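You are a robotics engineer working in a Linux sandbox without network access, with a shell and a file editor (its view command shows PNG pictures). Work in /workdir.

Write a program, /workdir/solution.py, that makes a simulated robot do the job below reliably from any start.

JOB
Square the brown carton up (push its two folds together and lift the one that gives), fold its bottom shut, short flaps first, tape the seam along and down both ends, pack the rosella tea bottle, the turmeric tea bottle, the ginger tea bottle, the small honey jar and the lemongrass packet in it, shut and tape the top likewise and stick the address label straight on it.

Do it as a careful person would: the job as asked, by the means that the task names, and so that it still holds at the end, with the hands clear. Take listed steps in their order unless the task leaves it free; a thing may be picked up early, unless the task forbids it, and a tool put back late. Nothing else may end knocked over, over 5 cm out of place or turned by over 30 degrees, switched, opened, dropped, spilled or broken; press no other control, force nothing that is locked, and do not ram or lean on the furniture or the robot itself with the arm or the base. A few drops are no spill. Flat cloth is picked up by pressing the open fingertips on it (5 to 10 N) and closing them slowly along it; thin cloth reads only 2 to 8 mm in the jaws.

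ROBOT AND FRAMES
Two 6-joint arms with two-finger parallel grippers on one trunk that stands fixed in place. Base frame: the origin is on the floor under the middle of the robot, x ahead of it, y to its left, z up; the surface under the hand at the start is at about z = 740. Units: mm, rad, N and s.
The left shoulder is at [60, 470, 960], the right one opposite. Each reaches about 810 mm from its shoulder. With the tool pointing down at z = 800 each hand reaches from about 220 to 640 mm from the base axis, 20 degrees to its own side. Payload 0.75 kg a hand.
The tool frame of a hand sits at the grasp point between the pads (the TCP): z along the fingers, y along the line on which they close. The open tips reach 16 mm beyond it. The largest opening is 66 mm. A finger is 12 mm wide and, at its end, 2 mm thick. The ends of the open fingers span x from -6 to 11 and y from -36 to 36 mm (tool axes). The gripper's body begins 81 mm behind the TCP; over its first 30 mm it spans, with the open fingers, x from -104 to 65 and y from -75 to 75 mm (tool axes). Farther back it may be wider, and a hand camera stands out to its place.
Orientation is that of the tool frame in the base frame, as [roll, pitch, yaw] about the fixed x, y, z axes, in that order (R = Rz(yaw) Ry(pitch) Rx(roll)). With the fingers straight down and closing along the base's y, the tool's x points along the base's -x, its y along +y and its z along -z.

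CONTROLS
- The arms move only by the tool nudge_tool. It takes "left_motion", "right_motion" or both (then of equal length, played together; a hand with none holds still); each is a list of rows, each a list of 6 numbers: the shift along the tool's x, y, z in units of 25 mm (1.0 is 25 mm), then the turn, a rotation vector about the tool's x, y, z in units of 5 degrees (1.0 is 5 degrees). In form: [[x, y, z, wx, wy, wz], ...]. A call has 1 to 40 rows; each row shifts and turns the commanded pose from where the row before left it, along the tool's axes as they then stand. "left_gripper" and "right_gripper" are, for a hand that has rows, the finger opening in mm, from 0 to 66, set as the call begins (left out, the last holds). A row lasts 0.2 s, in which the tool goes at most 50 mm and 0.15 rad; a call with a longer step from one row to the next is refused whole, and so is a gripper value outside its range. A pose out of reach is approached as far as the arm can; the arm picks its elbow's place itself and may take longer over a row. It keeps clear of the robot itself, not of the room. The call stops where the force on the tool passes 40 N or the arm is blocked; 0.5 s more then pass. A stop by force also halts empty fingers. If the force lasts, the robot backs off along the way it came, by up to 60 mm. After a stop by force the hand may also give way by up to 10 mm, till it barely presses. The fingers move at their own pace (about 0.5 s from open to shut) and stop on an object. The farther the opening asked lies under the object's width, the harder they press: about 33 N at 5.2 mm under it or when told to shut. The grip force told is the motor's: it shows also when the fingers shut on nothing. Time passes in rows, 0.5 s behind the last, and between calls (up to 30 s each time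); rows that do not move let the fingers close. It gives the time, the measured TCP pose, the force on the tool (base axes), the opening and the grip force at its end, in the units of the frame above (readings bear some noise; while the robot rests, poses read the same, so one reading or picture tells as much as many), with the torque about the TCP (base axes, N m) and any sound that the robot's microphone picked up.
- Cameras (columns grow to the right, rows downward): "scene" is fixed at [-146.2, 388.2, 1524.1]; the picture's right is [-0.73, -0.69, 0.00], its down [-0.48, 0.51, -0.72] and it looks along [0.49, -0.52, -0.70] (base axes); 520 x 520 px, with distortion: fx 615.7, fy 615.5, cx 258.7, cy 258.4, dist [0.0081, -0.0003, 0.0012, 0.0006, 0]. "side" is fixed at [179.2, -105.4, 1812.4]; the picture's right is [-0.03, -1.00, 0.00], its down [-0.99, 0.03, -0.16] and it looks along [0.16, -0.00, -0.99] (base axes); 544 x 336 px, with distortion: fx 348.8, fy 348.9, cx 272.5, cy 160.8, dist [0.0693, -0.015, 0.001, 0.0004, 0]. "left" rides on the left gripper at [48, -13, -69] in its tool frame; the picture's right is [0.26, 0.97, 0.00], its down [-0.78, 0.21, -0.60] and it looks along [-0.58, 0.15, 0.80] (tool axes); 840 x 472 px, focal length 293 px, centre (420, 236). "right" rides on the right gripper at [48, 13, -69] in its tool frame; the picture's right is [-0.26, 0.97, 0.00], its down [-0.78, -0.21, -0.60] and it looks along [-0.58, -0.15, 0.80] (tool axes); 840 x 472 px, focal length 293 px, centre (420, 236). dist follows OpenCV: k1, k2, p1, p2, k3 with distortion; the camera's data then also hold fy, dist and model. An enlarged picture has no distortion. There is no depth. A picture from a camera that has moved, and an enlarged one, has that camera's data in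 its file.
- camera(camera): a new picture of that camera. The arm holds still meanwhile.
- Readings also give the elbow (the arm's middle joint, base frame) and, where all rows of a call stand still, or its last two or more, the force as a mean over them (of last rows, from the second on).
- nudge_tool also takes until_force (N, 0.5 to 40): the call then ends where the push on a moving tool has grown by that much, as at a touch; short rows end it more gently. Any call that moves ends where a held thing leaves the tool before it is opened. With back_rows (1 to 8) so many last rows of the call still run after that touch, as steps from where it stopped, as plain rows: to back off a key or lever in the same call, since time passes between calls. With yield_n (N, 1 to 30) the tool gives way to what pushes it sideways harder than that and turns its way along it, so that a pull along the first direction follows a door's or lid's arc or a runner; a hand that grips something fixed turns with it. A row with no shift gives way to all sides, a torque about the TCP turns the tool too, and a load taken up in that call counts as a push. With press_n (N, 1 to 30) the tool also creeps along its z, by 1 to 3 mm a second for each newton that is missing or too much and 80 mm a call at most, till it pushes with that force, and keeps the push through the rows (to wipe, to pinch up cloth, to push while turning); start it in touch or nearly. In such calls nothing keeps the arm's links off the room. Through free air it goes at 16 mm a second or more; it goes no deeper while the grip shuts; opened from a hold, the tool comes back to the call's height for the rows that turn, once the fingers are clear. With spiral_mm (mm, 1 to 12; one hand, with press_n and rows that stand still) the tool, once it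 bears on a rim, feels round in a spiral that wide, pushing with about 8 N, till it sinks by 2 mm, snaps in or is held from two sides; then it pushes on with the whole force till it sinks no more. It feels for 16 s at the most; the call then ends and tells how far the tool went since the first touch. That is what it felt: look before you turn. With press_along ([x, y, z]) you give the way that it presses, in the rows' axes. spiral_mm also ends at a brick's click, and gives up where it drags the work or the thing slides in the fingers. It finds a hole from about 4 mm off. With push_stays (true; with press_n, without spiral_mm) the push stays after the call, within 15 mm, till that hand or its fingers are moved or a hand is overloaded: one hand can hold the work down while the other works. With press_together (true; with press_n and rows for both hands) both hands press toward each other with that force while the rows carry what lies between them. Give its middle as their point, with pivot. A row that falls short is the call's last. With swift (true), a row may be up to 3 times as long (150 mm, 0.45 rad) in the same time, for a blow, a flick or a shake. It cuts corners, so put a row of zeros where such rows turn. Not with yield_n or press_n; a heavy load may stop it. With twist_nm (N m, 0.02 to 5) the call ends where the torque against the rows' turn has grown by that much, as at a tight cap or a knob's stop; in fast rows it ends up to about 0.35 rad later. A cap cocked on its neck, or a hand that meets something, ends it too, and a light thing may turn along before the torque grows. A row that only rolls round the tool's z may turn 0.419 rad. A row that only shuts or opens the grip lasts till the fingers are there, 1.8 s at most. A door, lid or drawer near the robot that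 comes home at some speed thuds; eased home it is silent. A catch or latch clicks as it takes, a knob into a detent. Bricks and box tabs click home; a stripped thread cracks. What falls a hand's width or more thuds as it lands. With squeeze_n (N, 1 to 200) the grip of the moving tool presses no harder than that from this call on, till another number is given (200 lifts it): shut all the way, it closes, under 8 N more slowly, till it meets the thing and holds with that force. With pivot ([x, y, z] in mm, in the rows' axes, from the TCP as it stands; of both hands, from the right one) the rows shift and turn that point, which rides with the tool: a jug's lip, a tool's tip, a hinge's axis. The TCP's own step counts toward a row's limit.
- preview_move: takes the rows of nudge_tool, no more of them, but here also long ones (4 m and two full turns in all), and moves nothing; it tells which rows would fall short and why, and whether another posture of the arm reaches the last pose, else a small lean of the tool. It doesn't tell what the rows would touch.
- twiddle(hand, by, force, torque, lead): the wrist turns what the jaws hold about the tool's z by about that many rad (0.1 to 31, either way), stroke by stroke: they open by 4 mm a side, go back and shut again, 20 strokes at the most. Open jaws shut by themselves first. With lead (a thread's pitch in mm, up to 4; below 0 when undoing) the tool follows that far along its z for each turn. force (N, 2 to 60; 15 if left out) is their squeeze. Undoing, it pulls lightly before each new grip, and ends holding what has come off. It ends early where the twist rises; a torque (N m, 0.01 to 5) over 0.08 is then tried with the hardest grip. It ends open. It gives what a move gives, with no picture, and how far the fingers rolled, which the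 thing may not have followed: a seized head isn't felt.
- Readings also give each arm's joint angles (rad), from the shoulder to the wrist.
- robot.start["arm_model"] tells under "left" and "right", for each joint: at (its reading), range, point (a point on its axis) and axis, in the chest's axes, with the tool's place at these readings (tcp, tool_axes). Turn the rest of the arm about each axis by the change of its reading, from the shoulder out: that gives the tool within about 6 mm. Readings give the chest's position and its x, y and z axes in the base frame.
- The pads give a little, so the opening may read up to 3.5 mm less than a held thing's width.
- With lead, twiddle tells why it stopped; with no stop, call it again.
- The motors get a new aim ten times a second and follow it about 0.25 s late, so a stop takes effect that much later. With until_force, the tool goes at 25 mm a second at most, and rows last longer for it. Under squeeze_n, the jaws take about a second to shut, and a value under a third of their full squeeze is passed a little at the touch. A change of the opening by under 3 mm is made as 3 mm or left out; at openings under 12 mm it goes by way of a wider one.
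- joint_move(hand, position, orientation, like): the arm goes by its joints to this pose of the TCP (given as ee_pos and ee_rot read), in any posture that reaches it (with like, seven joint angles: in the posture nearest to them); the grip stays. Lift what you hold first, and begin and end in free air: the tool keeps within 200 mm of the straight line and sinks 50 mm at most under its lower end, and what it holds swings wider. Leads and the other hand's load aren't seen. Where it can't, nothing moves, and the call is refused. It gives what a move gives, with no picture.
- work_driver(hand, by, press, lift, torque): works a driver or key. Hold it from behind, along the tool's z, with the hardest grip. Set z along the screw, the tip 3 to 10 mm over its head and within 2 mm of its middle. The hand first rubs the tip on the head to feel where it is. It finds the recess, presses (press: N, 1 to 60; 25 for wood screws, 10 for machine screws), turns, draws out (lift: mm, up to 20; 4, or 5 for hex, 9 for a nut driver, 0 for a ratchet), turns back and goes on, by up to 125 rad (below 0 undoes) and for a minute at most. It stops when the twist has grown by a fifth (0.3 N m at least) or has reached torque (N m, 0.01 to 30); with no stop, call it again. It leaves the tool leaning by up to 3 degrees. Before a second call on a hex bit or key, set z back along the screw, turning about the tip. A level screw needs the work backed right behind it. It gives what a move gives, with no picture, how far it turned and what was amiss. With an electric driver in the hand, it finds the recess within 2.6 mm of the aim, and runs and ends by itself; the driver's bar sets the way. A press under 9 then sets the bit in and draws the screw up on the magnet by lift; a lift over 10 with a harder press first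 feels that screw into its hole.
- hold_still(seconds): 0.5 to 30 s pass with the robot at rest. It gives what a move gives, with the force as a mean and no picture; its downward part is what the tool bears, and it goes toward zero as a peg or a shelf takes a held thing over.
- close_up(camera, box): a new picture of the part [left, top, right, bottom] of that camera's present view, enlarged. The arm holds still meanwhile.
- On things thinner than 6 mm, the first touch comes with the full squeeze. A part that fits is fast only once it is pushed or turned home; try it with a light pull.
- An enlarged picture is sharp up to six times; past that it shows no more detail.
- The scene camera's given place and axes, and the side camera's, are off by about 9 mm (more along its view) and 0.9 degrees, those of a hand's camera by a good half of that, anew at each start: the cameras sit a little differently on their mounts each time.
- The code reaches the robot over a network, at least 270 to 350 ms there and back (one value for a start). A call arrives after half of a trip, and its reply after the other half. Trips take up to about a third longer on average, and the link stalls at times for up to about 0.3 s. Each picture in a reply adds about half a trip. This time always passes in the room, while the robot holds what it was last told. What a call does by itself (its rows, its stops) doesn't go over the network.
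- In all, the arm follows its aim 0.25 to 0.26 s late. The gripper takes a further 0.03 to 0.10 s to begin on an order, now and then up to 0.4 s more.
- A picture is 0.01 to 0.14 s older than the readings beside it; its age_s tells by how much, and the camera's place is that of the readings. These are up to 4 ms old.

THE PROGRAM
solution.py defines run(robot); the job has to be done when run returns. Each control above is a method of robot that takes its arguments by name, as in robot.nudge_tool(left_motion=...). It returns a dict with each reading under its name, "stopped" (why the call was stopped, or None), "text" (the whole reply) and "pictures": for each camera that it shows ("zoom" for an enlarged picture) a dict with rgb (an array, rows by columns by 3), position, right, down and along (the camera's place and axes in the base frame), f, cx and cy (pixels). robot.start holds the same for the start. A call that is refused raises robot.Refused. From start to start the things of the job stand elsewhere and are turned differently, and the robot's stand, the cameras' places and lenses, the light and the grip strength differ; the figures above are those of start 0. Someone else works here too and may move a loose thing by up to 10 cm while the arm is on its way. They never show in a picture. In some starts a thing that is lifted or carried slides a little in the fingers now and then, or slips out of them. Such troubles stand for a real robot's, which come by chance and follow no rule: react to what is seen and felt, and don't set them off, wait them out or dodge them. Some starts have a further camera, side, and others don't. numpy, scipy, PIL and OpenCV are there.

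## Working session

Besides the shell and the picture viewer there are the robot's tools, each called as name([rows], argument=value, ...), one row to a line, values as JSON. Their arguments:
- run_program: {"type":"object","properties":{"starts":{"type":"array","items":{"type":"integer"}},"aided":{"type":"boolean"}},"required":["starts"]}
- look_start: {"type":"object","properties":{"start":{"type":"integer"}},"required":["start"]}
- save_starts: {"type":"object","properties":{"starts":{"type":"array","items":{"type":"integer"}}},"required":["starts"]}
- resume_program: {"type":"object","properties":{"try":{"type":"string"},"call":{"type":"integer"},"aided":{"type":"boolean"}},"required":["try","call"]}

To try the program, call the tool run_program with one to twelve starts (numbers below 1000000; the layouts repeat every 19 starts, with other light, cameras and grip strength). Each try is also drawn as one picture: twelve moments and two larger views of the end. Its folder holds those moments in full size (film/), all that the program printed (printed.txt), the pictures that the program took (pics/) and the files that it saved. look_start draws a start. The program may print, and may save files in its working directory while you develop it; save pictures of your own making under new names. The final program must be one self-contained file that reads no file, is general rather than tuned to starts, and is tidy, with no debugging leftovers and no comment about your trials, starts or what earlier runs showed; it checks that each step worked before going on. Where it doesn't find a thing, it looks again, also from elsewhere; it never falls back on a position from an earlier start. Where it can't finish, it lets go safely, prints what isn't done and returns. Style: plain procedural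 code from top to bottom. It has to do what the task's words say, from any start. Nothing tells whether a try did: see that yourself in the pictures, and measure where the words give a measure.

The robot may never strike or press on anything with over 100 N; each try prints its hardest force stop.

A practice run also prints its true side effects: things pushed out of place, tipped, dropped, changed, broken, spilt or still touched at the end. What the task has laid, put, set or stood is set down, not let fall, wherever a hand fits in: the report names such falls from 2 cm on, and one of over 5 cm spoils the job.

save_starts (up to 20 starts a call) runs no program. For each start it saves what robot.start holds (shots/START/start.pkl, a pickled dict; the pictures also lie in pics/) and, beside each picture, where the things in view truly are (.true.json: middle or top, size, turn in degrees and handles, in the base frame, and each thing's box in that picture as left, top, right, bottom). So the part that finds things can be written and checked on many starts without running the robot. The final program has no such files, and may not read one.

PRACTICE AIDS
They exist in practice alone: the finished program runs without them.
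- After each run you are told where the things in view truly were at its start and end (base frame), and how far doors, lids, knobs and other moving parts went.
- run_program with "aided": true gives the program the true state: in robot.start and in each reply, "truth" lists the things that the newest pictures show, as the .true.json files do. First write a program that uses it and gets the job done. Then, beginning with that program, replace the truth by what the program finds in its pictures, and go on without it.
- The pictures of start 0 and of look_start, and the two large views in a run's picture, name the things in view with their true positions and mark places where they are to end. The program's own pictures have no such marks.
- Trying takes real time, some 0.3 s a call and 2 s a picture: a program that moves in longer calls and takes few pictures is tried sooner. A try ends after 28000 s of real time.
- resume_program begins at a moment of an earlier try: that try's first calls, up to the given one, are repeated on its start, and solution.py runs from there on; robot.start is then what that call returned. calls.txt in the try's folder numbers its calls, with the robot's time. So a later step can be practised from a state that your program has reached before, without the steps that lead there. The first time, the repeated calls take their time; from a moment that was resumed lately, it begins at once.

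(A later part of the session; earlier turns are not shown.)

```bash
cd /workdir/dev; ls; wc -l lib.py cam.py cal.py see.py room.py find.py s1.py s2.py s3.py s4.py s5.py s6.py; cat s3.py
```

```text
bak80
bak81
bak82
bak83
build.sh
cal.py
cal0.py
cal10.pkl
cal14.pkl
cal19.pkl
cal5.pkl
cals.py
cam.py
chk.py
common.py
dbg.py
drift.py
dry.py
dry2.py
dryx.py
e0.py
e1.py
e10.py
e11.py
e12.py
e13.py
e14.py
e15.py
e16.py
e17.py
e18.py
e19.py
e2.py
e20.py
e21.py
e22.py
e23.py
e24.py
e25.py
e26.py
e27.py
e28.py
e29.py
e3.py
e30.py
e31.py
e32.py
e33.py
e34.py
e35.py
e36.py
e37.py
e38.py
e39.py
e4.py
e40.py
e41.py
e42.py
e43.py
e44.py
e5.py
e6.py
e7.py
e8.py
e9.py
ed.py
final.py
find.py
fit.py
fit2.py
fit3.py
fit4.py
fit5.py
fit6.py
fl.py
gun.py
ids.py
kp.py
lay.py
lb.py
lf.py
lg
lib.py
lib_old.py
lj
log
mkcal.py
mkid.py
mkres.py
mont.py
off.py
ov.py
pk.py
plat.py
rc.py
rec.py
res.py
room.py
rv.py
s1.py
s2.py
s3.py
s4.py
s5.py
s6.py
see.py
slides.py
smoke.py
sq.py
st.py
t1.py
t10.py
t11.py
t12.py
t13.py
t14.py
t15.py
t16.py
t17.py
t18.py
t19.py
t2.py
t20.py
t3.py
t4.py
t5.py
t6.py
t7.py
t8.py
t9.py
tail.py
tf.py
tg.py
tl.py
tn.py
tour.pkl
tour.py
up.py
vis0.py
   322 lib.py
    59 cam.py
    66 cal.py
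   179 see.py
   146 room.py
   242 find.py
   328 s1.py
   315 s2.py
   192 s3.py
   264 s4.py
   188 s5.py
   163 s6.py
  2464 total


SIDES = {"left": 1, "right": -1}


def edge_on(out, lean, camera):
    """A hand that leans toward out, with its closing line in that plane and its camera on the given side."""
    return axes(-Z * math.cos(rad(lean)) - out * math.sin(rad(lean)), camera)


def on_flap(B, out, fold, reach, R, clear, end=(2, 0, 15), along=0):
    """The pose with a fingertip off a flap's outer face (clear below 0: off its inner), and the way it pushes the flap."""
    c, s = math.cos(rad(fold)), math.sin(rad(fold))
    hinge, face = out * 76.8 if out[0] else out * 111.5 - Z * 3.5, out * c + Z * s
    point = hinge + reach * (Z * c - out * s) + clear * face + along * np.cross(Z, out)
    return B @ tip_at(point, R, end), -np.sign(clear) * B[:3, :3] @ face


def work_flaps(fingers, folds_, push=0, clear=2):
    """Take both hands along their flaps through these folds; fingers(hand, fold, clear) gives their poses."""
    ways = {hand: [fingers(hand, fold, clear) for fold in folds_] for hand in SIDES}
    move(*[[T for T, _ in way] for way in ways.values()], push={hand: way[-1][1] * push for hand, way in ways.items()}, step=6 + 6 * (clear > 9))
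    behind = [(way[-1][0] - tool(hand))[:3, 3] @ way[-1][1] for hand, way in ways.items()]
    st(f"fold {folds_[-1]} behind {np.round(behind)}"); cs()  #D
    if push and (max(behind) > 17 or max(np.linalg.norm((way[-1][0] - tool(hand))[:3, 3]) for hand, way in ways.items()) > 30):
        work_flaps(fingers, [folds_[-1] / 2, 0], clear=6)
        raise Trouble("a flap does not give")


def centre_carton():
    """Where the empty carton has strayed from the work place, take it back by an upright long flap."""
    for _ in range(2):
        B, fold, goal = G["carton"]["B"], G["carton"]["flaps"][1], raised(G["work"], G["carton"]["depth"])
        if G["packed"] or abs(fold) > 15 or (np.linalg.norm((B - goal)[:2, 3]) < 16 and turn_between(B, goal) < rad(5)):
            return
        D = pose([-76.8, 0, 0], Ry(rad(fold))) @ pose([0, 0, 62], down(-math.pi / 2))
        note("centre", show_frame(B))  #D
        go("right", raised(B @ D, 50), 40)
        mv("right", B @ D, step=8)
        set_grip("right", 0, squeeze_n=20)
        mv("right", [raised(B @ D, 8), raised(goal @ D, 8), goal @ D], step=4, turn=0.03)
        set_grip("right", 40, squeeze_n=200)
        mv("right", raised(goal @ D, 50), step=10)
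        place_carton(B=goal)
        look_at_carton(20, 15)


def fold_short_flaps():
    """Bend both short flaps in past level, askew enough to squeeze the open tube square; they spring back part of the way.

    A hand whose flap is folded already braces the wall instead."""
    B, skew = G["carton"]["B"], np.interp(G["carton"]["shear"], (-6, 3), (36, 0)) * (not G["packed"])
    flaps = dict(zip(SIDES, G["carton"]["flaps"][2:]))

    def fingers(hand, fold, clear):
        side, stages = SIDES[hand], (20, 90, 130, 145)
        if flaps[hand] > 55:
            T, way = on_flap(B, side * Y, 0, -14, Ry(rad(8 + 19 * side)) @ edge_on(side * Y, 20 + 11 * side, X), clear)
            return T, way * max(0, math.cos(rad(fold)))
        fold += max(0, flaps[hand]) * (1 - fold / 125)
        lean = np.interp(fold, stages, (20 + 11 * side, 20, 12, 4))
        tilt = np.interp(fold, stages, (27, 30, 33, 33) if hand == "left" else (-12, -2, 12, 13))
        along = 32 + skew / 4 if hand == "left" else np.interp(fold, (90, 120), (skew * 3 / 4 - 32, -28))
        R = Ry(rad(tilt)) @ edge_on(side * Y, lean, X)
        return on_flap(B, side * Y, fold, np.interp(fold, stages, (52, 52, 50, 44)), R, clear, along=along)

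    for hand in SIDES:
        go(hand, raised(fingers(hand, 0, 32)[0], 30), 0)
    work_flaps(fingers, [0], clear=27)
    work_flaps(fingers, [0], clear=6)
    for folds_, push in (([10, 20], 2), ([30, 45], 4), ([60], 4), ([75], 4), ([90], 4), ([110, 125], 4), ([110, 95, 80, 60], 0)):
        work_flaps(fingers, folds_, push)
    move(*[shifted(G["aim"][hand], B[:3, 1] * 30 * side + [0, 40 * side, 60]) for hand, side in SIDES.items()])
    place_carton(flaps=[*G["carton"]["flaps"][:2], 72, 72])


def crease(side, peak):
    """Pinch a folded short flap toward its wall, to the peak angle or onto the goods, and ease it off; False if the hand stuck."""
    B, slant = G["carton"]["B"], rad(180 - peak)
    least = max(12.5, 3 + (1.75 + 38 * math.sin(slant)) / math.cos(slant))
    wall = 114.5 * side + 30 * math.tan(rad(G["carton"]["shear"]))

    def over_wall(opening, z):
        return B @ tip_at([30, wall + side * (max(0, opening - 48) - opening / 2), z], down(0, rad(20)), (2, 0, 15))

    def pinch(opening, z=-41, **options):
        try:
            mv("right", shifted(over_wall(opening, z), offset), push=[0, 0, -3 * (z < 0)], grip=opening, **options)
        except Trouble as why:
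            if "left the tool" not in str(why):
                raise
            note("loose")  #D
            mv("right", shifted(over_wall(opening, z), offset), push=[0, 0, -3 * (z < 0)], **options)
        st(f"crease {opening:.0f}", ["right"]); spy()  #D

    go("right", over_wall(55, 100), 55)
    offset = settle("right", over_wall(55, 50), (1, 1, 0), 1.5)
    pinch(55, step=5)
    deep, openings = (tool("right") - G["aim"]["right"])[2, 3] < 10, [55]
    for opening in np.linspace(48, least, max(2, int((48 - least) / 7) + 1)):
        if deep and gap("right") < openings[-1] + 2.5:
            pinch(opening, rest=2)
            openings.append(opening)
    for opening in openings[-2::-1]:
        pinch(opening, rest=2)
    pinch(55, 20, step=3)
    mv("right", over_wall(55, 100))
    return deep


def level_short_flaps():
    """Crease the short flaps ever more sharply till they stay level, for the long ones jam on them otherwise."""
    peaks = {1: 135, -1: 135}
    for _ in range(6):
        look_at_carton(10, 60)
        flaps = dict(zip(peaks, G["carton"]["flaps"][2:]))
        if min(flaps.values()) < 45:
            raise Trouble("a short flap is not folded")
        slack = [side for side in peaks if flaps[side] < 87 and peaks[side] < 171]
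        if not slack:
            return
        for side in slack:
            peak = min(171, peaks[side] + min(32, (92 - flaps[side]) / 0.75))
            note("peak", side, peak)  #D
            if crease(side, peak):
                peaks[side], flaps[side] = peak, 90
        place_carton(flaps=[*G["carton"]["flaps"][:2], *flaps.values()])


def fold_long_flaps():
    """Bend both long flaps down, the one that lags by a longer lever; they spring back half way."""
    B, flaps = G["carton"]["B"], dict(zip(SIDES, G["carton"]["flaps"]))
    spread, lead = 75 * math.sin(rad(max(0, -min(flaps.values())))), np.clip((flaps["left"] - flaps["right"]) / 3, -9, 9)
    strength = 4 if spread > 10 else 6

    def fingers(hand, fold, clear):
        R = B[:3, :3].T @ down(bearing(hand, B[:3, 3]), rad(40))
        return on_flap(B, SIDES[hand] * X, fold + max(0, flaps[hand]) * (1 - fold / 90), 53 - SIDES[hand] * lead, R, clear)

    for hand in SIDES:
        go(hand, raised(fingers(hand, 0, 37 + spread)[0], 55), 0)
    work_flaps(fingers, [0], clear=32 + spread)
    work_flaps(fingers, [0], 2 * (spread > 10), clear=6)
    for folds_, push in (([10, 20], strength - 1), ([32], strength), ([45], strength), ([60, 75], strength), ([90], 6), ([75, 60, 45], 0)):
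        work_flaps(fingers, folds_, push)
    move(*[shifted(G["aim"][hand], B[:3, 0] * 30 * side + Z * 50) for hand, side in SIDES.items()])
    place_carton(flaps=[47, 47, 90, 90])


def fold_flaps():
    """Fold the short flaps and then the long ones."""
    for _ in range(5):
        try:
            if max(G["carton"]["flaps"][:2]) < 25:
                if min(G["carton"]["flaps"][2:]) < 55:
                    centre_carton()
                    fold_short_flaps()
                    rest("left")
                level_short_flaps()
            centre_carton()
            fold_long_flaps()
            rest("left")
            look_at_carton(15, 60)
            if min(G["carton"]["flaps"][:2]) > 33:
                return
        except Trouble as why:
            report(why)
            if 1 < gap("right") < 50:
                set_grip("right", 55, squeeze_n=200)
            withdraw(*SIDES)
            rest()
            look_at_carton(25, 60)
    raise Trouble("the flaps do not stay folded")


def spread_flaps(peak):
    """Bend both long flaps outward, each with one finger of an open hand."""
    B = G["carton"]["B"]

    def fingers(hand, fold, clear):
        side = SIDES[hand]
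        R = Rx(rad(-30)) @ edge_on(X, 24, Y) if hand == "left" else edge_on(-X, 10, Y)
        return on_flap(B, side * X, -fold, 55, R, -clear, (2, -33 * np.sign(side * R[0, 1]), 15), 10 * side)

    for hand in ("right", "left"):
        go(hand, raised(fingers(hand, 0, 27)[0], 50), 66)
    work_flaps(fingers, [0], clear=27)
    work_flaps(fingers, [0], clear=9)
    for folds_, push in (([10, 20], 3), ([30, 45], 4), ([60, peak], 4), ([55, 35], 0)):
        work_flaps(fingers, [min(fold, peak) for fold in folds_], push)
    move(*[raised(fingers(hand, 20, 12)[0], 60) for hand in SIDES])
    place_carton(flaps=[45 - peak, 45 - peak, *G["carton"]["flaps"][2:]])
```

```bash
cd /workdir/dev; cat lib.py
```

```text
import contextlib
import itertools
import math
import numpy as np
import cv2
from scipy.spatial.transform import Rotation as Rot

TABLE = 740.0
X, Y, Z = np.eye(3)
rad = math.radians
deg = math.degrees
G = {"cmd": {}, "aim": {}, "way": {}, "push": {}, "load": {"left": None, "right": None}, "now": None, "robot": None,
     "point": {"left": np.zeros(3), "right": np.zeros(3)},
     "wood": {}, "room": {}, "fixed": {}, "goods": {}, "packed": {},
     "base": np.zeros(3), "zero": {"left": np.zeros(6), "right": np.zeros(6)},
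     "mount": {camera: np.zeros(6) for camera in ("left", "right", "scene", "side")}}
SHOULDER = {"left": np.array([60.0, 470.0, 960.0]), "right": np.array([60.0, -470.0, 960.0])}


class Trouble(Exception):
    """Something did not go as it should."""


def report(why):
    print(f"Looking again, because {why}.")


def unit(v):
    v = np.asarray(v, float)
    return v / np.linalg.norm(v)


def rotv(axis, angle):
    return Rot.from_rotvec(unit(axis) * angle).as_matrix()


def pose(p, R=None):
    T = np.eye(4)
    T[:3, 3] = p
    if R is not None:
        T[:3, :3] = R
    return T


def at(T, p):
    return np.asarray(p, float) @ T[:3, :3].T + T[:3, 3]


def raised(T, height):
    return shifted(T, Z * height)


def inv(T):
    return pose(-T[:3, :3].T @ T[:3, 3], T[:3, :3].T)


def shifted(T, d):
    return pose(T[:3, 3] + np.asarray(d, float), T[:3, :3])


def axes(z, x):
    """Tool axes with the fingers along z and the camera's side toward x."""
    z = unit(z)
    x = unit(np.asarray(x, float) - np.dot(x, z) * z)
    return np.column_stack([x, np.cross(z, x), z])


def down(heading, lean=0.0):
    """Fingers down, the back of the hand toward heading, the tips leaning that way."""
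    h = np.array([math.cos(heading), math.sin(heading), 0.0])
    return axes(-Z * math.cos(lean) + h * math.sin(lean), -h * math.cos(lean) - Z * math.sin(lean))


def blend(A, B, t):
    w = Rot.from_matrix(A[:3, :3].T @ B[:3, :3]).as_rotvec()
    return pose(A[:3, 3] + t * (B[:3, 3] - A[:3, 3]), A[:3, :3] @ Rot.from_rotvec(w * t).as_matrix())


def turn_between(A, B):
    return Rot.from_matrix(A[:3, :3].T @ B[:3, :3]).magnitude()


def Rx(a):
    c, s = math.cos(a), math.sin(a)
    return np.array([[1, 0, 0], [0, c, -s], [0, s, c]])


def Ry(a):
    c, s = math.cos(a), math.sin(a)
    return np.array([[c, 0, s], [0, 1, 0], [-s, 0, c]])


def Rz(a):
    c, s = math.cos(a), math.sin(a)
    return np.array([[c, -s, 0], [s, c, 0], [0, 0, 1]])


UPPER, FORE, HAND, BEND = 305.9, 300.0, 199.7, 0.1974
LIMITS = np.array([[-3.054, 3.054], [-1.815, 1.221], [0.2, 3.106], [-3.054, 3.054], [-1.832, 2.199], [-3.054, 3.054]])
STIFFNESS = np.array([67.0, 200.0, 240.0, 80.0, 140.0, 10.0])
TOOL = np.array([[0, 0, 1], [0, 1, 0], [-1, 0, 0]], float)


def fk(hand, q):
    """Tool pose, elbow and wrist for the six joint angles."""
    s = -1 if hand == "left" else 1
    R = Rz(s * q[0])
    elbow = SHOULDER[hand] + G["base"] + R @ Ry(q[1] + BEND) @ Z * UPPER
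    R = R @ Ry(q[1] + q[2] - math.pi / 2)
    wrist = elbow + R @ X * FORE
    R = R @ Rx(s * q[3]) @ Ry(q[4]) @ Rx(s * q[5])
    return pose(wrist + R @ X * HAND, R @ TOOL), elbow, wrist


def ik(hand, T, flip=False):
    """Joint angles (elbow up) for a tool pose, or None where the wrist cannot get there."""
    s = -1 if hand == "left" else 1
    w = T[:3, 3] - T[:3, 2] * HAND - SHOULDER[hand] - G["base"]
    d = np.linalg.norm(w)
    if not 60 < d < UPPER + FORE:
        return None
    heading = math.atan2(w[1], w[0])
    up = math.atan2(math.hypot(w[0], w[1]), w[2]) - math.acos((UPPER ** 2 + d * d - FORE ** 2) / (2 * UPPER * d))
    q1 = up - BEND
    q2 = math.pi - math.acos((UPPER ** 2 + FORE ** 2 - d * d) / (2 * UPPER * FORE)) + BEND
    M = (Rz(heading) @ Ry(q1 + q2 - math.pi / 2)).T @ T[:3, :3] @ TOOL.T
    k = -1 if flip else 1
    q4 = k * math.acos(np.clip(M[0, 0], -1, 1))
    q3 = math.atan2(k * M[1, 0], -k * M[2, 0])
    q5 = math.atan2(k * M[0, 1], k * M[0, 2])
    return np.array([s * heading, q1, q2, s * q3, q4, s * q5])


def within(q, margin):
    return (q > LIMITS[:, 0] + margin).all() and (q < LIMITS[:, 1] - margin).all()


def follow(hand, poses, q, margin=0.02):
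    """The joints along a path from q on, or None if it leaves their range or makes the wrist jump."""
    out = []
    for T in poses:
        options = [a for a in (ik(hand, T), ik(hand, T, True)) if a is not None]
        if not options:
            return None
        new = min(options, key=lambda a: np.abs(a - q).sum())
        if np.abs(new - q).max() > 1.2 or not within(new - G["zero"][hand], margin):
            G["why"] = (len(out), q.round(2).tolist(), new.round(2).tolist())  #D
            return None
        q = new
        out.append(q)
    return np.array(out)


def read_joints(hand):
    return np.delete(np.array(G["now"][hand + "_joint angles"]), 2)


def read_tool(hand):
    now = G["now"]
    return pose(now[hand + "_ee_pos"] + G["base"], Rot.from_euler("xyz", now[hand + "_ee_rot"]).as_matrix())


def joints(hand):
    return read_joints(hand) + G["zero"][hand]


def tool(hand):
    """Where the tool truly is: its reading, corrected by the joints' zeros."""
    return fk(hand, joints(hand))[0] @ inv(fk(hand, read_joints(hand))[0]) @ read_tool(hand)


def gap(hand):
    return G["now"][hand + "_finger_gap"]


def call(name, **args):
    try:
        reply = getattr(G["robot"], name)(**args)
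    except G["robot"].Refused as why:
        raise Trouble(f"a call was refused ({why})")
    if "left_ee_pos" in reply:
        G["now"] = reply
    G["last"] = reply
    return reply


def jacobian(hand, q, point=(0, 0, 0)):
    """How a point that rides with the tool shifts (mm) and turns for each joint's turn."""
    T = fk(hand, q)[0]
    moved = [fk(hand, q + 1e-5 * e)[0] for e in np.eye(6)]
    return np.array([np.r_[at(M, point) - at(T, point), Rot.from_matrix(M[:3, :3] @ T[:3, :3].T).as_rotvec()] for M in moved]).T / 1e-5


def lag(hand, q, way):
    """How far the joints rest off their command, by sag and friction, after turning that way (-1 to 1)."""
    T, elbow, wrist = fk(hand, q)
    turn = q[0] * (-1 if hand == "left" else 1)
    e, w, t = ((p - SHOULDER[hand]) @ [math.cos(turn), math.sin(turn), 0] for p in (elbow, wrist, T[:3, 3]))
    upper, fore = (0.5 * e + w + 0.3 * t) / 1.8, (w + 0.4 * t) / 1.4 - e
    sag = np.array([0, 52e-6 * upper, 24e-6 * fore, 0, 0, 0])
    friction = np.array([0.0025, 38e-6 * abs(upper), 24e-6 * abs(fore), 0.002, 0.0035, 0.001])
    return sag - friction * way


def give(hand, q, push):
    """The joints' lead that makes the tool push with that force (N), its load's weight borne."""
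    torque = jacobian(hand, q, G["point"][hand])[:3].T @ push if np.any(push) else np.zeros(6)
    if G["load"][hand]:
        weight, point = G["load"][hand]
        torque += jacobian(hand, q, point)[2] * weight
    return torque / 1000 / STIFFNESS


def count(a, b, step, turn):
    return max(1, math.ceil(np.linalg.norm(b[:3, 3] - a[:3, 3]) / step), math.ceil(turn_between(a, b) / turn))


def rows(start, poses):
    out = []
    for T in poses:
        D = inv(start) @ T
        out.append([float(v) for v in np.r_[D[:3, 3] / 25, Rot.from_matrix(D[:3, :3]).as_rotvec() / rad(5)]])
        start = T
    return out


def per_hand(value, hand, default=None):
    return value.get(hand, default) if isinstance(value, dict) else default if value is None else value


def move(left=None, right=None, step=25.0, turn=0.11, grip=None, push=None, rest=0, **options):
    """Straight moves through the given poses; two hands' lists are played side by side.

    The commands lead the poses by the joints' sag and friction and by what the push at the end takes."""
    goals = {h: g if isinstance(g, list) else [g] for h, g in (("left", left), ("right", right)) if g is not None}
    poses = {h: [G["aim"][h]] for h in goals}
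    for i in range(max(len(g) for g in goals.values())):
        ends = {h: (poses[h][-1], g[min(i, len(g) - 1)]) for h, g in goals.items()}
        n = max(count(a, b, step, turn) for a, b in ends.values())
        for h, (a, b) in ends.items():
            poses[h] += [blend(a, b, (k + 1) / n) for k in range(n)]
    plan = {}
    for h in goals:
        qs = follow(h, poses[h] + [poses[h][-1]] * rest, joints(h))
        if qs is None:
            raise Trouble(f"the {h} hand cannot reach {np.round(poses[h][-1][:3, 3])}")
        way, before, after = G["way"][h], G["push"][h], np.array(per_hand(push, h, np.zeros(3)), float)
        plan[h] = []
        for k in range(1, len(qs)):
            way = np.clip(way + (qs[k] - qs[k - 1]) / 0.001, -1, 1)
            now = before + (after - before) * min(1, k / min(3, len(qs) - 1))
            q = qs[k] - lag(h, qs[k], way) + give(h, qs[k], now) - G["zero"][h]
            plan[h].append((fk(h, q)[0], fk(h, qs[k])[0], way, now))
    for i in range(0, len(plan[h]), 40):
        args = dict(options)
        for h in plan:
            args[h + "_motion"] = rows(G["cmd"][h], [p[0] for p in plan[h][i:i + 40]])
            if per_hand(grip, h) is not None:
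                args[h + "_gripper"] = float(per_hand(grip, h))
        reply = call("nudge_tool", **args)
        stopped = reply["stopped"] or next((k for k in reply if "out of reach" in k), None)
        if stopped:
            forget()
            raise Trouble(f"a move was stopped ({stopped})")
        for h in plan:
            G["cmd"][h], G["aim"][h], G["way"][h], G["push"][h] = plan[h][i:i + 40][-1]


def forget():
    """After a stop the commands are those under which the hands rest where they are."""
    for h in SHOULDER:
        q, still = joints(h), np.zeros(6)
        G["cmd"][h] = fk(h, q - lag(h, q, still) + give(h, q, np.zeros(3)) - G["zero"][h])[0]
        G["aim"][h], G["way"][h], G["push"][h] = tool(h), still, np.zeros(3)


def mv(hand, goal, **options):
    move(**{hand: goal}, **options)


def rel(hand, shift, **options):
    mv(hand, shifted(G["aim"][hand], shift), **options)


def between(hand, A, B, n=10):
    """Poses from A to B with the joints turning evenly."""
    a, b = ik(hand, A), ik(hand, B)
    return [A, B] if a is None or b is None else [fk(hand, q)[0] for q in np.linspace(a, b, n + 1)]


def settle(hand, T, mask=(1, 1, 1), tolerance=1.0):
    """Go to a pose and correct the aim by the readings; returns the aim's offset."""
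    offset = np.zeros(3)
    for _ in range(3):
        mv(hand, shifted(T, offset), step=6)
        miss = (T[:3, 3] - tool(hand)[:3, 3]) * mask
        if np.abs(miss).max() < tolerance:
            break
        offset += miss
    return offset


def swing(hand, goal):
    """Turn the joints to these angles; this also ties the arm's command to a known pose."""
    way = np.clip((goal - joints(hand)) / 0.005, -1, 1)
    q = goal - lag(hand, goal, way) + give(hand, goal, np.zeros(3)) - G["zero"][hand]
    T, C = fk(hand, goal)[0], fk(hand, q)[0]
    reply = call("joint_move", hand=hand, position=[float(v) for v in C[:3, 3] - G["base"]],
                 orientation=[float(v) for v in Rot.from_matrix(C[:3, :3]).as_euler("xyz")],
                 like=[float(v) for v in np.insert(q, 2, 0)])
    if reply["stopped"]:
        forget()
        raise Trouble(f"a move was stopped ({reply['stopped']})")
    G["cmd"][hand], G["aim"][hand], G["way"][hand], G["push"][hand] = C, T, way, np.zeros(3)


def begin(robot):
    G["robot"] = robot
    G["now"] = G["last"] = robot.start
    if "left_ee_pos" not in robot.start:
        call("hold_still", seconds=0.5)
    forget()
```

```bash
cd /workdir/dev; cat s4.py
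```

```text
NOSE, ROLLER, HANDLE = np.array([153.5, -17, -29]), np.array([141.5, -50.5, 0]), np.array([-58, -17, -6])
SWIVEL = 40
GUN_STAND = pose([375, -490, TABLE + 29], Rz(rad(12)))


def on_gun(K, rise=0, turn=math.pi):
    """The hand's pose on the gun that lay in frame K and is raised about its nose; at first it swivels in the jaws."""
    return K @ pose(NOSE + Ry(rad(rise)) @ (G["handle"] - NOSE), Ry(rad(max(0, rise - SWIVEL))) @ down(turn))


def over_seam(B, y, z, pitch, x=0):
    """The hand's pose that brings the gun's roller to a point of the rim's frame."""
    return B @ pose([x, y, z], Rx(-rad(pitch)) @ np.column_stack([-Z, -Y, -X])) @ pose(-ROLLER) @ G["in gun"]


def bear_gun(D):
    """Note the hand's pose in the frame of the gun that it carries."""
    G["in gun"], G["handle"] = D, np.array([D[0, 3], *HANDLE[1:]])
    G["point"]["right"], G["load"]["right"] = at(inv(D), ROLLER), (4.5, at(inv(D), [20, 0, 0]))


def holds_gun():
    return 17 < gap("right") < 30


def slide_path(K, goal, turn):
    return [on_gun(blend(K, goal, t), 2, turn) for t in np.linspace(0, 1, 9)]


def hoist_path():
    """From the reared gun to the gun that hangs beside the carton, the long way round, which unwinds the wrist."""
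    B = G["carton"]["B"]
    first, last = raised(on_gun(GUN_STAND, 64), 30), over_seam(B, -175, 0, 0, -260)
    turn = math.pi + heading_of(B) - heading_of(GUN_STAND)
    return [pose(blend(first, last, t)[:3, 3], Rz(turn * t) @ on_gun(GUN_STAND, 64 + 26 * t)[:3, :3]) for t in np.linspace(0, 1, 9)]


def look_for_gun():
    rest("right")
    G["gun"] = sought(find_gun, "tape gun", [picture("right")] + views_of(G["gun"][:3, 3], 280, ()))


def grip_gun(turn):
    """Close on the lying gun's handle after a last look at it."""
    K = G["gun"]
    go("right", raised(on_gun(K, 0, turn), 75), 60)
    offset = settle("right", raised(on_gun(K, 0, turn), 45), (1, 1, 0), 1.5)
    view, points = picture("right"), grid(*(K[:2, 3:] + [-220, 220]), TABLE + 36, 2)
    score, seen = places(chart([view], "blue", points), points, [((-88, -17), (64, 10), 0)], [heading_of(K)])[0]
    note("handle", round(score, 2), at(inv(K), seen[:3, 3])[:2]); keep("hover", [view])  #D
    if score < 0.3 or (np.abs(at(inv(K), seen[:3, 3])[:2]) > [22, 9]).any():
        raise Trouble("the tape gun is not where it was")
    mv("right", shifted(on_gun(K, 0, turn), offset), step=6)
    rel("right", [0, 0, 0], grip=0, rest=5, squeeze_n=200)
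    st("gun gripped", ["right"])  #D
    if not holds_gun():
        raise Trouble("the tape gun is not in the jaws")


def leave_gun():
    G["load"]["right"], G["point"]["right"], G["handle"] = None, np.zeros(3), HANDLE
    set_grip("right", 60)
    withdraw("right")


def gauge_gun():
    """Measure how the gun hangs in the jaws."""
    K = tool("right") @ inv(G["in gun"])
    views = views_of(K[:3, 3], 200, ["right"])
    keep("gauge", views)  #D

    def hanging(x):
        return K @ pose(G["handle"] + [x[1], 0, x[2]], Ry(rad(x[0])) @ Rz(rad(x[3]))) @ pose(-G["handle"])

    for spans in ((10, 10, 6, 4), (20, 25, 8, 6)):
        x, score = fit(views, lambda x: [at(hanging(x), part) for part in GUN], spans, dark=True)
        note("gauge", x, round(score, 2)); audit_gun(hanging(x))  #D
        if holds_gun() and score > 0.37:
            return bear_gun(inv(hanging(x)) @ tool("right"))
    raise Trouble("the tape gun does not hang right in the jaws")


def take_gun():
    """Slide the gun to where the arm can swing it, rear it up and lift it."""
    G["handle"], home = HANDLE, G.setdefault("gun home", G["gun"])
    if np.linalg.norm((home - G["gun"])[:3, 3]) > 35:
        G["gun home"] = G["gun"]
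    if room_for("right", slide_path(G["gun"], GUN_STAND, math.pi), 22, []) < 0:
        grip_gun(0)
        mv("right", slide_path(G["gun"], GUN_STAND, 0) + [on_gun(GUN_STAND, 0, 0)], step=8, turn=0.05)
        leave_gun()
        G["gun"] = GUN_STAND
    grip_gun(math.pi)
    mv("right", slide_path(G["gun"], GUN_STAND, math.pi), step=8, turn=0.05)
    mv("right", [on_gun(GUN_STAND, rise) for rise in (10, 20, 30, 40, 50, 62)], step=12)
    if not holds_gun():
        raise Trouble("the tape gun slipped from the jaws")
    bear_gun(pose(HANDLE, Ry(-rad(SWIVEL)) @ down(math.pi)))
    del G["room"]["gun"]
    mv("right", hoist_path(), step=18)


def put_gun_back():
    """Stand the gun on its nose, lay it down and slide it to where it lay."""
    home = G["gun home"]
    mv("right", hoist_path()[::-1], step=18)
    mv("right", on_gun(GUN_STAND, 62), step=5)
    G["load"]["right"], G["point"]["right"] = None, np.zeros(3)
    mv("right", [on_gun(GUN_STAND, rise) for rise in (50, 40, 30, 20, 10, 2)], step=10)
    for share in np.linspace(0, 1, 11):
        end = pose(home[:3, 3], blend(home, GUN_STAND, share)[:3, :3])
        if room_for("right", slide_path(GUN_STAND, end, math.pi), 22, []) > 0:
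            mv("right", slide_path(GUN_STAND, end, math.pi) + [on_gun(end)], step=8, turn=0.05)
            note("gun turned by", round(deg(turn_between(home, end))))  #D
            break
    G["gun"] = end


def astride(z):
    """The left hand, open, with a fingertip on each long flap."""
    T = G["carton"]["B"] @ tip_at([0, 30, z], down(rad(-102), rad(50)))
    return leant(T, T[:3, 1])


def beside_seam(z):
    return leant(G["carton"]["B"] @ tip_at([52, -10, z], down(rad(-160), rad(42))))


def hold_shut(hand_at, opening, heights):
    """Press the left hand's fingertips down on the long flaps."""
    for z, push in heights:
        mv("left", hand_at(z), push=[0, 0, -push], grip=opening, step=10 if z > 25 else 5, rest=2 * (z < 5))
    st("hold", ["left"]); cs()  #D
    if not -9 < (tool("left") - hand_at(0))[2, 3] < 14:
        raise Trouble("the flaps are not held shut")


def roller():
    """Where the gun's roller is, along the seam and over the rim."""
    return at(inv(G["carton"]["B"]) @ tool("right"), G["point"]["right"])[1:]


def roll(stations, push=(0, 0), step=5, **options):
    """Roll the gun through stations (y, z, pitch) while the left hand holds the carton against it; returns what was heard."""
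    B = G["carton"]["B"]
    pushes = {"right": B[:3, :3] @ [0, *push], "left": B[:3, :3] @ [0, max(0, -0.6 * push[0]), -15]}
    move(G["aim"]["left"], [over_seam(B, *s) for s in stations], step, push=pushes, **options)
    heard = str(G["now"].get("heard"))
    audit_roller(stations[-1], push, heard)  #D
    if not holds_gun() or np.abs(roller() - stations[-1][:2]).max() > max(27, 3.4 * abs(push[0])):
        raise Trouble("the tape gun does not follow the carton")
    return heard


def tape_end(side, heights, pitch):
    """Roll the gun along an end wall through these heights, and press harder where the tape is not heard to unwind."""
    roll([(135 * side, heights[0], pitch), (124 * side, heights[0], pitch)], step=4)
    push = 8
    for z in heights:
        while "rip" not in roll([(124 * side, z, pitch)], (-push * side, 0), rest=2) and push < 11:
            push += 1.5


def tape_top(stations):
    """Roll along the seam; downward the arm is stiff, so the aim follows the height at which the roller is found."""
    for y in stations:
        if roller()[1] < -2:
            raise Trouble("the tape gun is not on the flaps")
        roll([(y, roller()[1], 0)], (1, -8), rest=1)


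def first_pitch():
    """How far the gun's nose can be turned toward the far end before the hand nears the board or the end of its reach."""
    B, butt = G["carton"]["B"], carried(inv(G["in gun"]), np.array([[-143, -17, 0, 20.0]]))
    for pitch in (-24, -21, -18, -15):
        if room_for("right", [over_seam(B, -138, z, pitch) for z in (-51, 8)], 22, G["room"]["board"], butt) > 12:
            return pitch
    return -12


def lay_tape():
    """One strip up the far end, along the seam and down the near end, where the blade cuts it."""
    B, pitch = G["carton"]["B"], first_pitch()
    go("left", astride(80), 66)
    hold_shut(astride, 66, ((60, 0), (40, 2), (20, 8), (4, 13), (2, 16)))
    mv("right", [over_seam(B, -152, -30, -5, -110), over_seam(B, -146, -51, pitch + 5)], step=18)
    gauge_gun()
    tape_end(-1, (-51, -29, -7), pitch)
    roll([(-130, -5, pitch), (-132, 8, pitch), (-128, 22, pitch / 2), (-118, 34, 0)], step=4)
    gauge_gun()
    roll([(-105, 28, 0), (-101, 13, 0)], step=3)
    tape_top((-101, -101, -80, -48))
    rel("left", [0, 0, 0], rest=2)
    rel("left", [0, 20, 35], step=10)
    hold_shut(beside_seam, 0, ((30, 0), (2, 0), (2, 12)))
    tape_top((-10, 30, 70, 100, 116))
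    roll([(130, 24, 5), (138, 18, 60)], turn=0.06)
    gauge_gun()
    roll([(140, 0, 60)])
    tape_end(1, (-15, -33, -53), 60)
    for pitch in (48, 40, 33, 26):
        if "snap" in roll([(124, -53, pitch)], (-6.5, 0), turn=0.03):
            return
    raise Trouble("the blade does not cut the tape")


def leave_seam():
    """Take the gun off the carton, from wherever it is, and then the left hand."""
    B, (y, z) = G["carton"]["B"], roller()
    pitch = deg(math.atan2(*-(inv(B) @ G["aim"]["right"] @ inv(G["in gun"]))[1:3, 0]))
    out = y + 30 * np.sign(y) * (z < 5)
    if np.abs(G["aim"]["right"] - hoist_path()[-1]).max() > 1:
        mv("right", over_seam(B, out, z + 8, pitch), step=6)
        mv("right", [over_seam(B, out, 40, max(0, min(pitch, 30))), over_seam(B, min(out, -60), 50, 0, -220), hoist_path()[-1]], step=18)
    rel("left", [0, 0, 0], rest=2)
    rel("left", [0, 30, 60], step=10)
    rest("left")


def tape_shares(views):
    """On how much of the seam and of both ends tape is seen, by its colour against the card beside it."""
    B, slope, xs = G["carton"]["B"], math.tan(rad(G["carton"]["shear"])), (-50, -12, 12, 50)
    faces = [(Z, [[(x, y, 3) for x in xs] for y in range(-100, 101, 10)])]
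    faces += [(side * Y, [[(x, side * 113.5 + x * slope, z) for x in xs] for z in (-14, -22, -30, -38)]) for side in (-1, 1)]
    shares = []
    for normal, cells in faces:
        points, seen = at(B, cells), False
        for view in views:
            if unit(view["T"][:3, 3] - points.mean((0, 1))) @ B[:3, :3] @ normal > 0.2:
                c = sampled(view, cv2.blur(tint(view), (3, 3)), points)[..., 1:]
                tape, card = c[:, 1:3], c[:, [0, 3]]
                seen = seen | ((tape - card < [-0.08, -0.12]).all(-1) & (np.abs(card + [0.05, 0]) < [0.12, 0.22]).all(-1))
        shares.append(np.mean(np.atleast_2d(seen).any(1)))
    note("taped", np.round(shares, 2).tolist())  #D
    return shares


def tape_seam():
    """Tape the folded flaps, put the gun back and see that the tape lies as it should."""
    for _ in range(5):
        try:
            take_gun()
            try:
                gauge_gun()
                lay_tape()
            except Trouble as why:
                report(why)
            leave_seam()
            if holds_gun():
                gauge_gun()
                put_gun_back()
        except Trouble as why:
            report(why)
            if holds_gun() and tool("right")[2, 3] > TABLE + 60:
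                put_gun_back()
        leave_gun()
        look_for_gun()
        place_carton(flaps=[70, 70, 90, 90])
        views = look_at_carton(15, 30, out=160)
        if min(tape_shares(views)) > 0.9:
            return place_carton(flaps=[90, 90, 90, 90])
    raise Trouble("the tape does not hold")
```

```bash
cd /workdir/dev; ./lg 083 13 8 8 | cut -c1-220 | head -120
```

```text
## 083_start13
== 8 taping the top 1051 1913
handle 0.96 [-4.4 -0.6]
gun gripped #1058 t=1930 |r [489 -671 763] e=[-1 -2 0] F=[1 0 4] g=21.6
gauge [-13.4 6.8 -7.8 0.4] 0.42
 gun off: centre [3. 2.9 -14.6] roller [-2.2 -0.5 -47.5]
hold #1072 t=1966 |l [370 -103 890] e=[-2 1 -4] F=[-2 4 23] g=66.0
 C=[366 -191 807] 147.7/90 bt=90 ft=90 lt=90 rb=90 rt=94 rw=88
gauge [-13.7 1. 2.3 0.7] 0.58
 gun off: centre [1.5 2.8 1.9] roller [1.4 2.4 1.6]
roll #1077 [-124 -51 -24] [0 0] fk [-1 -129 -52] true [1 -127 -53] g 21.6
roll #1078 [-124 -51 -24] [8 0] fk [3 -111 -49] rip true [5 -128 -61] g 22.9
roll #1079 [-124 -29 -24] [8 0] fk [4 -108 -27] rip true [8 -127 -41] g 23.1
roll #1080 [-124 -7 -24] [8 0] fk [4 -108 -4] rip true [7 -128 -20] g 23.1
roll #1081 [-118 34 0] [0 0] fk [3 -118 36] true [6 -121 32] g 21.6
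gauge [0.2 1.5 3.4 0.6] 0.59
 gun off: centre [-0.9 2.8 5.] roller [-2. -0.3 5.5]
roll #1085 [-101 13 0] [0 0] fk [0 -103 17] true [6 -102 14] g 21.6
roll #1086 [-101 17 0] [1 -8] fk [-2 -101 14] true [3 -100 12] g 21.6
roll #1087 [-101 14 0] [1 -8] fk [-1 -97 9] rip true [3 -95 8] g 21.6
roll #1088 [-80 9 0] [1 -8] fk [0 -79 9] rip true [4 -77 7] g 21.6
roll #1089 [-48 9 0] [1 -8] fk [2 -49 9] rip true [4 -46 7] g 21.6
hold #1094 t=2009 |l [443 -78 891] e=[1 2 -4] F=[-9 10 18] g=0.0
 C=[366 -191 807] 147.7/90 bb=90 bt=90 ft=90 lt=91 lw=88 rt=94
roll #1095 [-10 9 0] [1 -8] fk [0 -10 9] rip true [4 -6 8] g 21.6
roll #1096 [30 9 0] [1 -8] fk [-1 35 9] rip, rip true [1 38 7] g 21.6
roll #1097 [70 9 0] [1 -8] fk [-2 71 10] rip true [1 74 8] g 21.6
roll #1098 [100 10 0] [1 -8] fk [-1 102 10] rip true [2 106 8] g 21.6
roll #1099 [116 10 0] [1 -8] fk [-4 113 7] true [-2 115 4] g 21.6
TROUBLE the right hand cannot reach [153. 35. 1028.]
gauge [0.3 0.8 -3.1 -1.1] 0.67
 gun off: centre [4.8 3.1 1.7] roller [3.8 0.6 2.]
gun turned by 0
gun 0.76 0.69 (542,-633,18)
carton 0.40 #1130 (405,-132,56) shear 4 flaps [70 70 112 88] | off [76.5 126.2 5.5] yaw -2.1 th 88 [90.3, 90.4, 91.0, 94.1]
taped [1.0, 1.0, 0.0]
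handle 0.97 [-4.4 -0.6]
gun gripped #1137 t=2109 |r [492 -669 762] e=[0 -1 -1] F=[0 0 3] g=21.6
gauge [-13. 4.3 -6.1 -0.2] 0.42
 gun off: centre [2.8 3. -13.2] roller [-3. -1.3 -47.6]
hold #1151 t=2144 |l [371 -108 890] e=[-3 0 -4] F=[-3 9 22] g=65.8
 C=[366 -191 807] 147.7/90 bt=90 ft=90 lt=91 rb=90 rt=94 rw=88
gauge [-14.3 1.8 0.8 1.1] 0.57
 gun off: centre [1.3 2.7 1.5] roller [0.7 0.9 1.4]
roll #1156 [-124 -51 -24] [0 0] fk [-3 -128 -52] true [-1 -126 -53] g 21.6
roll #1157 [-124 -51 -24] [8 0] fk [1 -109 -49] rip true [4 -126 -61] g 22.9
roll #1158 [-124 -29 -24] [8 0] fk [2 -106 -29] rip true [7 -125 -44] g 22.9
roll #1159 [-124 -7 -24] [8 0] fk [4 -106 -5] rip true [9 -125 -20] g 23.1
roll #1160 [-118 34 0] [0 0] fk [-1 -119 34] true [1 -121 30] g 21.6
gauge [0.5 2.5 3. 1.] 0.58
 gun off: centre [0.4 4. 4.9] roller [-0. 2.9 5.3]
roll #1164 [-101 13 0] [0 0] fk [0 -101 17] true [6 -101 16] g 21.6
roll #1165 [-101 17 0] [1 -8] fk [-1 -101 14] true [4 -99 13] g 21.6
roll #1166 [-101 14 0] [1 -8] fk [-1 -98 8] rip true [2 -95 7] g 21.6
roll #1167 [-80 8 0] [1 -8] fk [-1 -80 8] rip true [4 -77 7] g 21.6
roll #1168 [-48 8 0] [1 -8] fk [0 -46 8] rip true [4 -43 7] g 21.6
hold #1173 t=2188 |l [446 -85 890] e=[2 2 -4] F=[-5 6 16] g=0.0
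 C=[366 -191 807] 147.7/90 bb=90 bt=90 ft=90 lt=91 lw=88 rt=94
roll #1174 [-10 8 0] [1 -8] fk [-1 -8 8] rip true [2 -5 8] g 21.6
roll #1175 [30 8 0] [1 -8] fk [-1 33 8] rip, rip true [2 36 7] g 21.6
roll #1176 [70 8 0] [1 -8] fk [-1 74 9] rip true [2 77 7] g 21.6
roll #1177 [100 9 0] [1 -8] fk [-2 102 9] rip true [0 105 7] g 21.6
roll #1178 [116 9 0] [1 -8] fk [-4 115 6] true [-1 118 4] g 21.6
TROUBLE the right hand cannot reach [160. 39. 1028.]
gauge [-0.2 -0.4 -2.4 -1.3] 0.67
 gun off: centre [4.4 2.8 1.8] roller [3.3 -0.2 1.5]
gun turned by 0
gun 0.75 0.69 (543,-633,18)
carton 0.41 #1209 (404,-132,56) shear 4 flaps [70 70 113 89] | off [75.1 126.4 5.5] yaw -1.2 th 88 [90.3, 90.4, 91.0, 94.1]
taped [1.0, 1.0, 0.0]
handle 0.97 [-4.4 -0.7]
gun gripped #1216 t=2289 |r [491 -668 762] e=[-2 -1 -1] F=[-1 0 3] g=21.6
gauge [-16.1 9. -2.3 0.6] 0.53
 gun off: centre [6.1 2.9 -0.1] roller [5.2 0.7 -5.]
hold #1230 t=2325 |l [371 -109 890] e=[-2 0 -4] F=[-1 1 23] g=66.0
 C=[366 -191 807] 147.7/90 bt=90 ft=90 lt=91 rb=90 rt=94 rw=88
gauge [-2.5 -1.8 1.7 0.3] 0.59
 gun off: centre [-0.6 2.8 4.4] roller [-0.9 1.9 6.1]
roll #1235 [-124 -51 -24] [0 0] fk [0 -126 -53] true [4 -125 -52] g 21.6
roll #1236 [-124 -51 -24] [8 0] fk [5 -110 -49] rip true [10 -125 -61] g 22.6
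roll #1237 [-124 -29 -24] [8 0] fk [3 -106 -28] rip true [11 -123 -40] g 22.9
roll #1238 [-124 -7 -24] [8 0] fk [5 -106 -6] rip true [11 -124 -20] g 22.9
roll #1239 [-118 34 0] [0 0] fk [0 -117 34] true [7 -120 30] g 21.8
gauge [1.1 3. 0.8 1.2] 0.6
 gun off: centre [0.6 3.1 4.1] roller [0.1 1.8 3.4]
roll #1243 [-101 13 0] [0 0] fk [0 -102 13] true [4 -98 13] g 21.6
roll #1244 [-101 13 0] [1 -8] fk [-1 -100 7] rip true [1 -97 8] g 21.6
roll #1245 [-101 7 0] [1 -8] fk [1 -97 6] rip true [4 -92 8] g 21.6
roll #1246 [-80 6 0] [1 -8] fk [0 -78 7] rip true [2 -75 7] g 21.6
roll #1247 [-48 7 0] [1 -8] fk [1 -47 7] rip true [2 -43 7] g 21.6
hold #1252 t=2368 |l [444 -84 890] e=[1 2 -4] F=[0 1 19] g=0.0
 C=[366 -191 807] 147.7/90 bb=90 bt=90 ft=90 lt=91 lw=88 rt=94
roll #1253 [-10 7 0] [1 -8] fk [0 -8 7] rip true [2 -5 7] g 21.6
roll #1254 [30 7 0] [1 -8] fk [0 31 7] rip, rip true [2 37 7] g 21.6
roll #1255 [70 7 0] [1 -8] fk [0 71 7] rip true [2 75 8] g 21.6
roll #1256 [100 7 0] [1 -8] fk [0 101 8] rip true [2 105 7] g 21.6
roll #1257 [116 8 0] [1 -8] fk [-2 114 5] true [0 119 5] g 21.6
roll #1259 [138 18 60] [0 0] fk [0 139 16] true [2 142 13] g 21.6
gauge [-1.3 1. -1.7 -1.2] 0.67
 gun off: centre [1.2 1.8 3.5] roller [0.4 -0.1 5.8]
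roll #1263 [140 0 60] [0 0] fk [-1 141 1] true [2 141 2] g 21.6
roll #1264 [124 -15 60] [0 0] fk [-2 128 -16] true [3 128 -15] g 21.6
roll #1265 [124 -15 60] [-8 0] fk [0 120 -7] rip true [2 127 -14] g 22.4
roll #1266 [124 -33 60] [-8 0] fk [-2 116 -21] rip true [-3 129 -34] g 22.6
roll #1267 [124 -53 60] [-8 0] fk [0 115 -41] rip true [-1 129 -55] g 22.9
roll #1268 [124 -53 48] [-6.5 0.] fk [0 112 -45] true [-1 129 -57] g 22.9
roll #1269 [124 -53 40] [-6.5 0.] fk [0 110 -45] snap true [-1 130 -56] g 22.9
gauge [2.4 -2.1 1.7 -1.] 0.6
 gun off: centre [2.9 3.5 5.2] roller [2.5 2.5 5.8]
gun turned by 0
gun 0.75 0.69 (541,-633,18)
carton 0.40 #1300 (405,-132,56) shear 4 flaps [70 70 114 90] | off [76.3 126.7 5.5] yaw -1.8 th 88 [90.2, 90.4, 91.0, 94.1]
taped [1.0, 1.0, 1.0]
```

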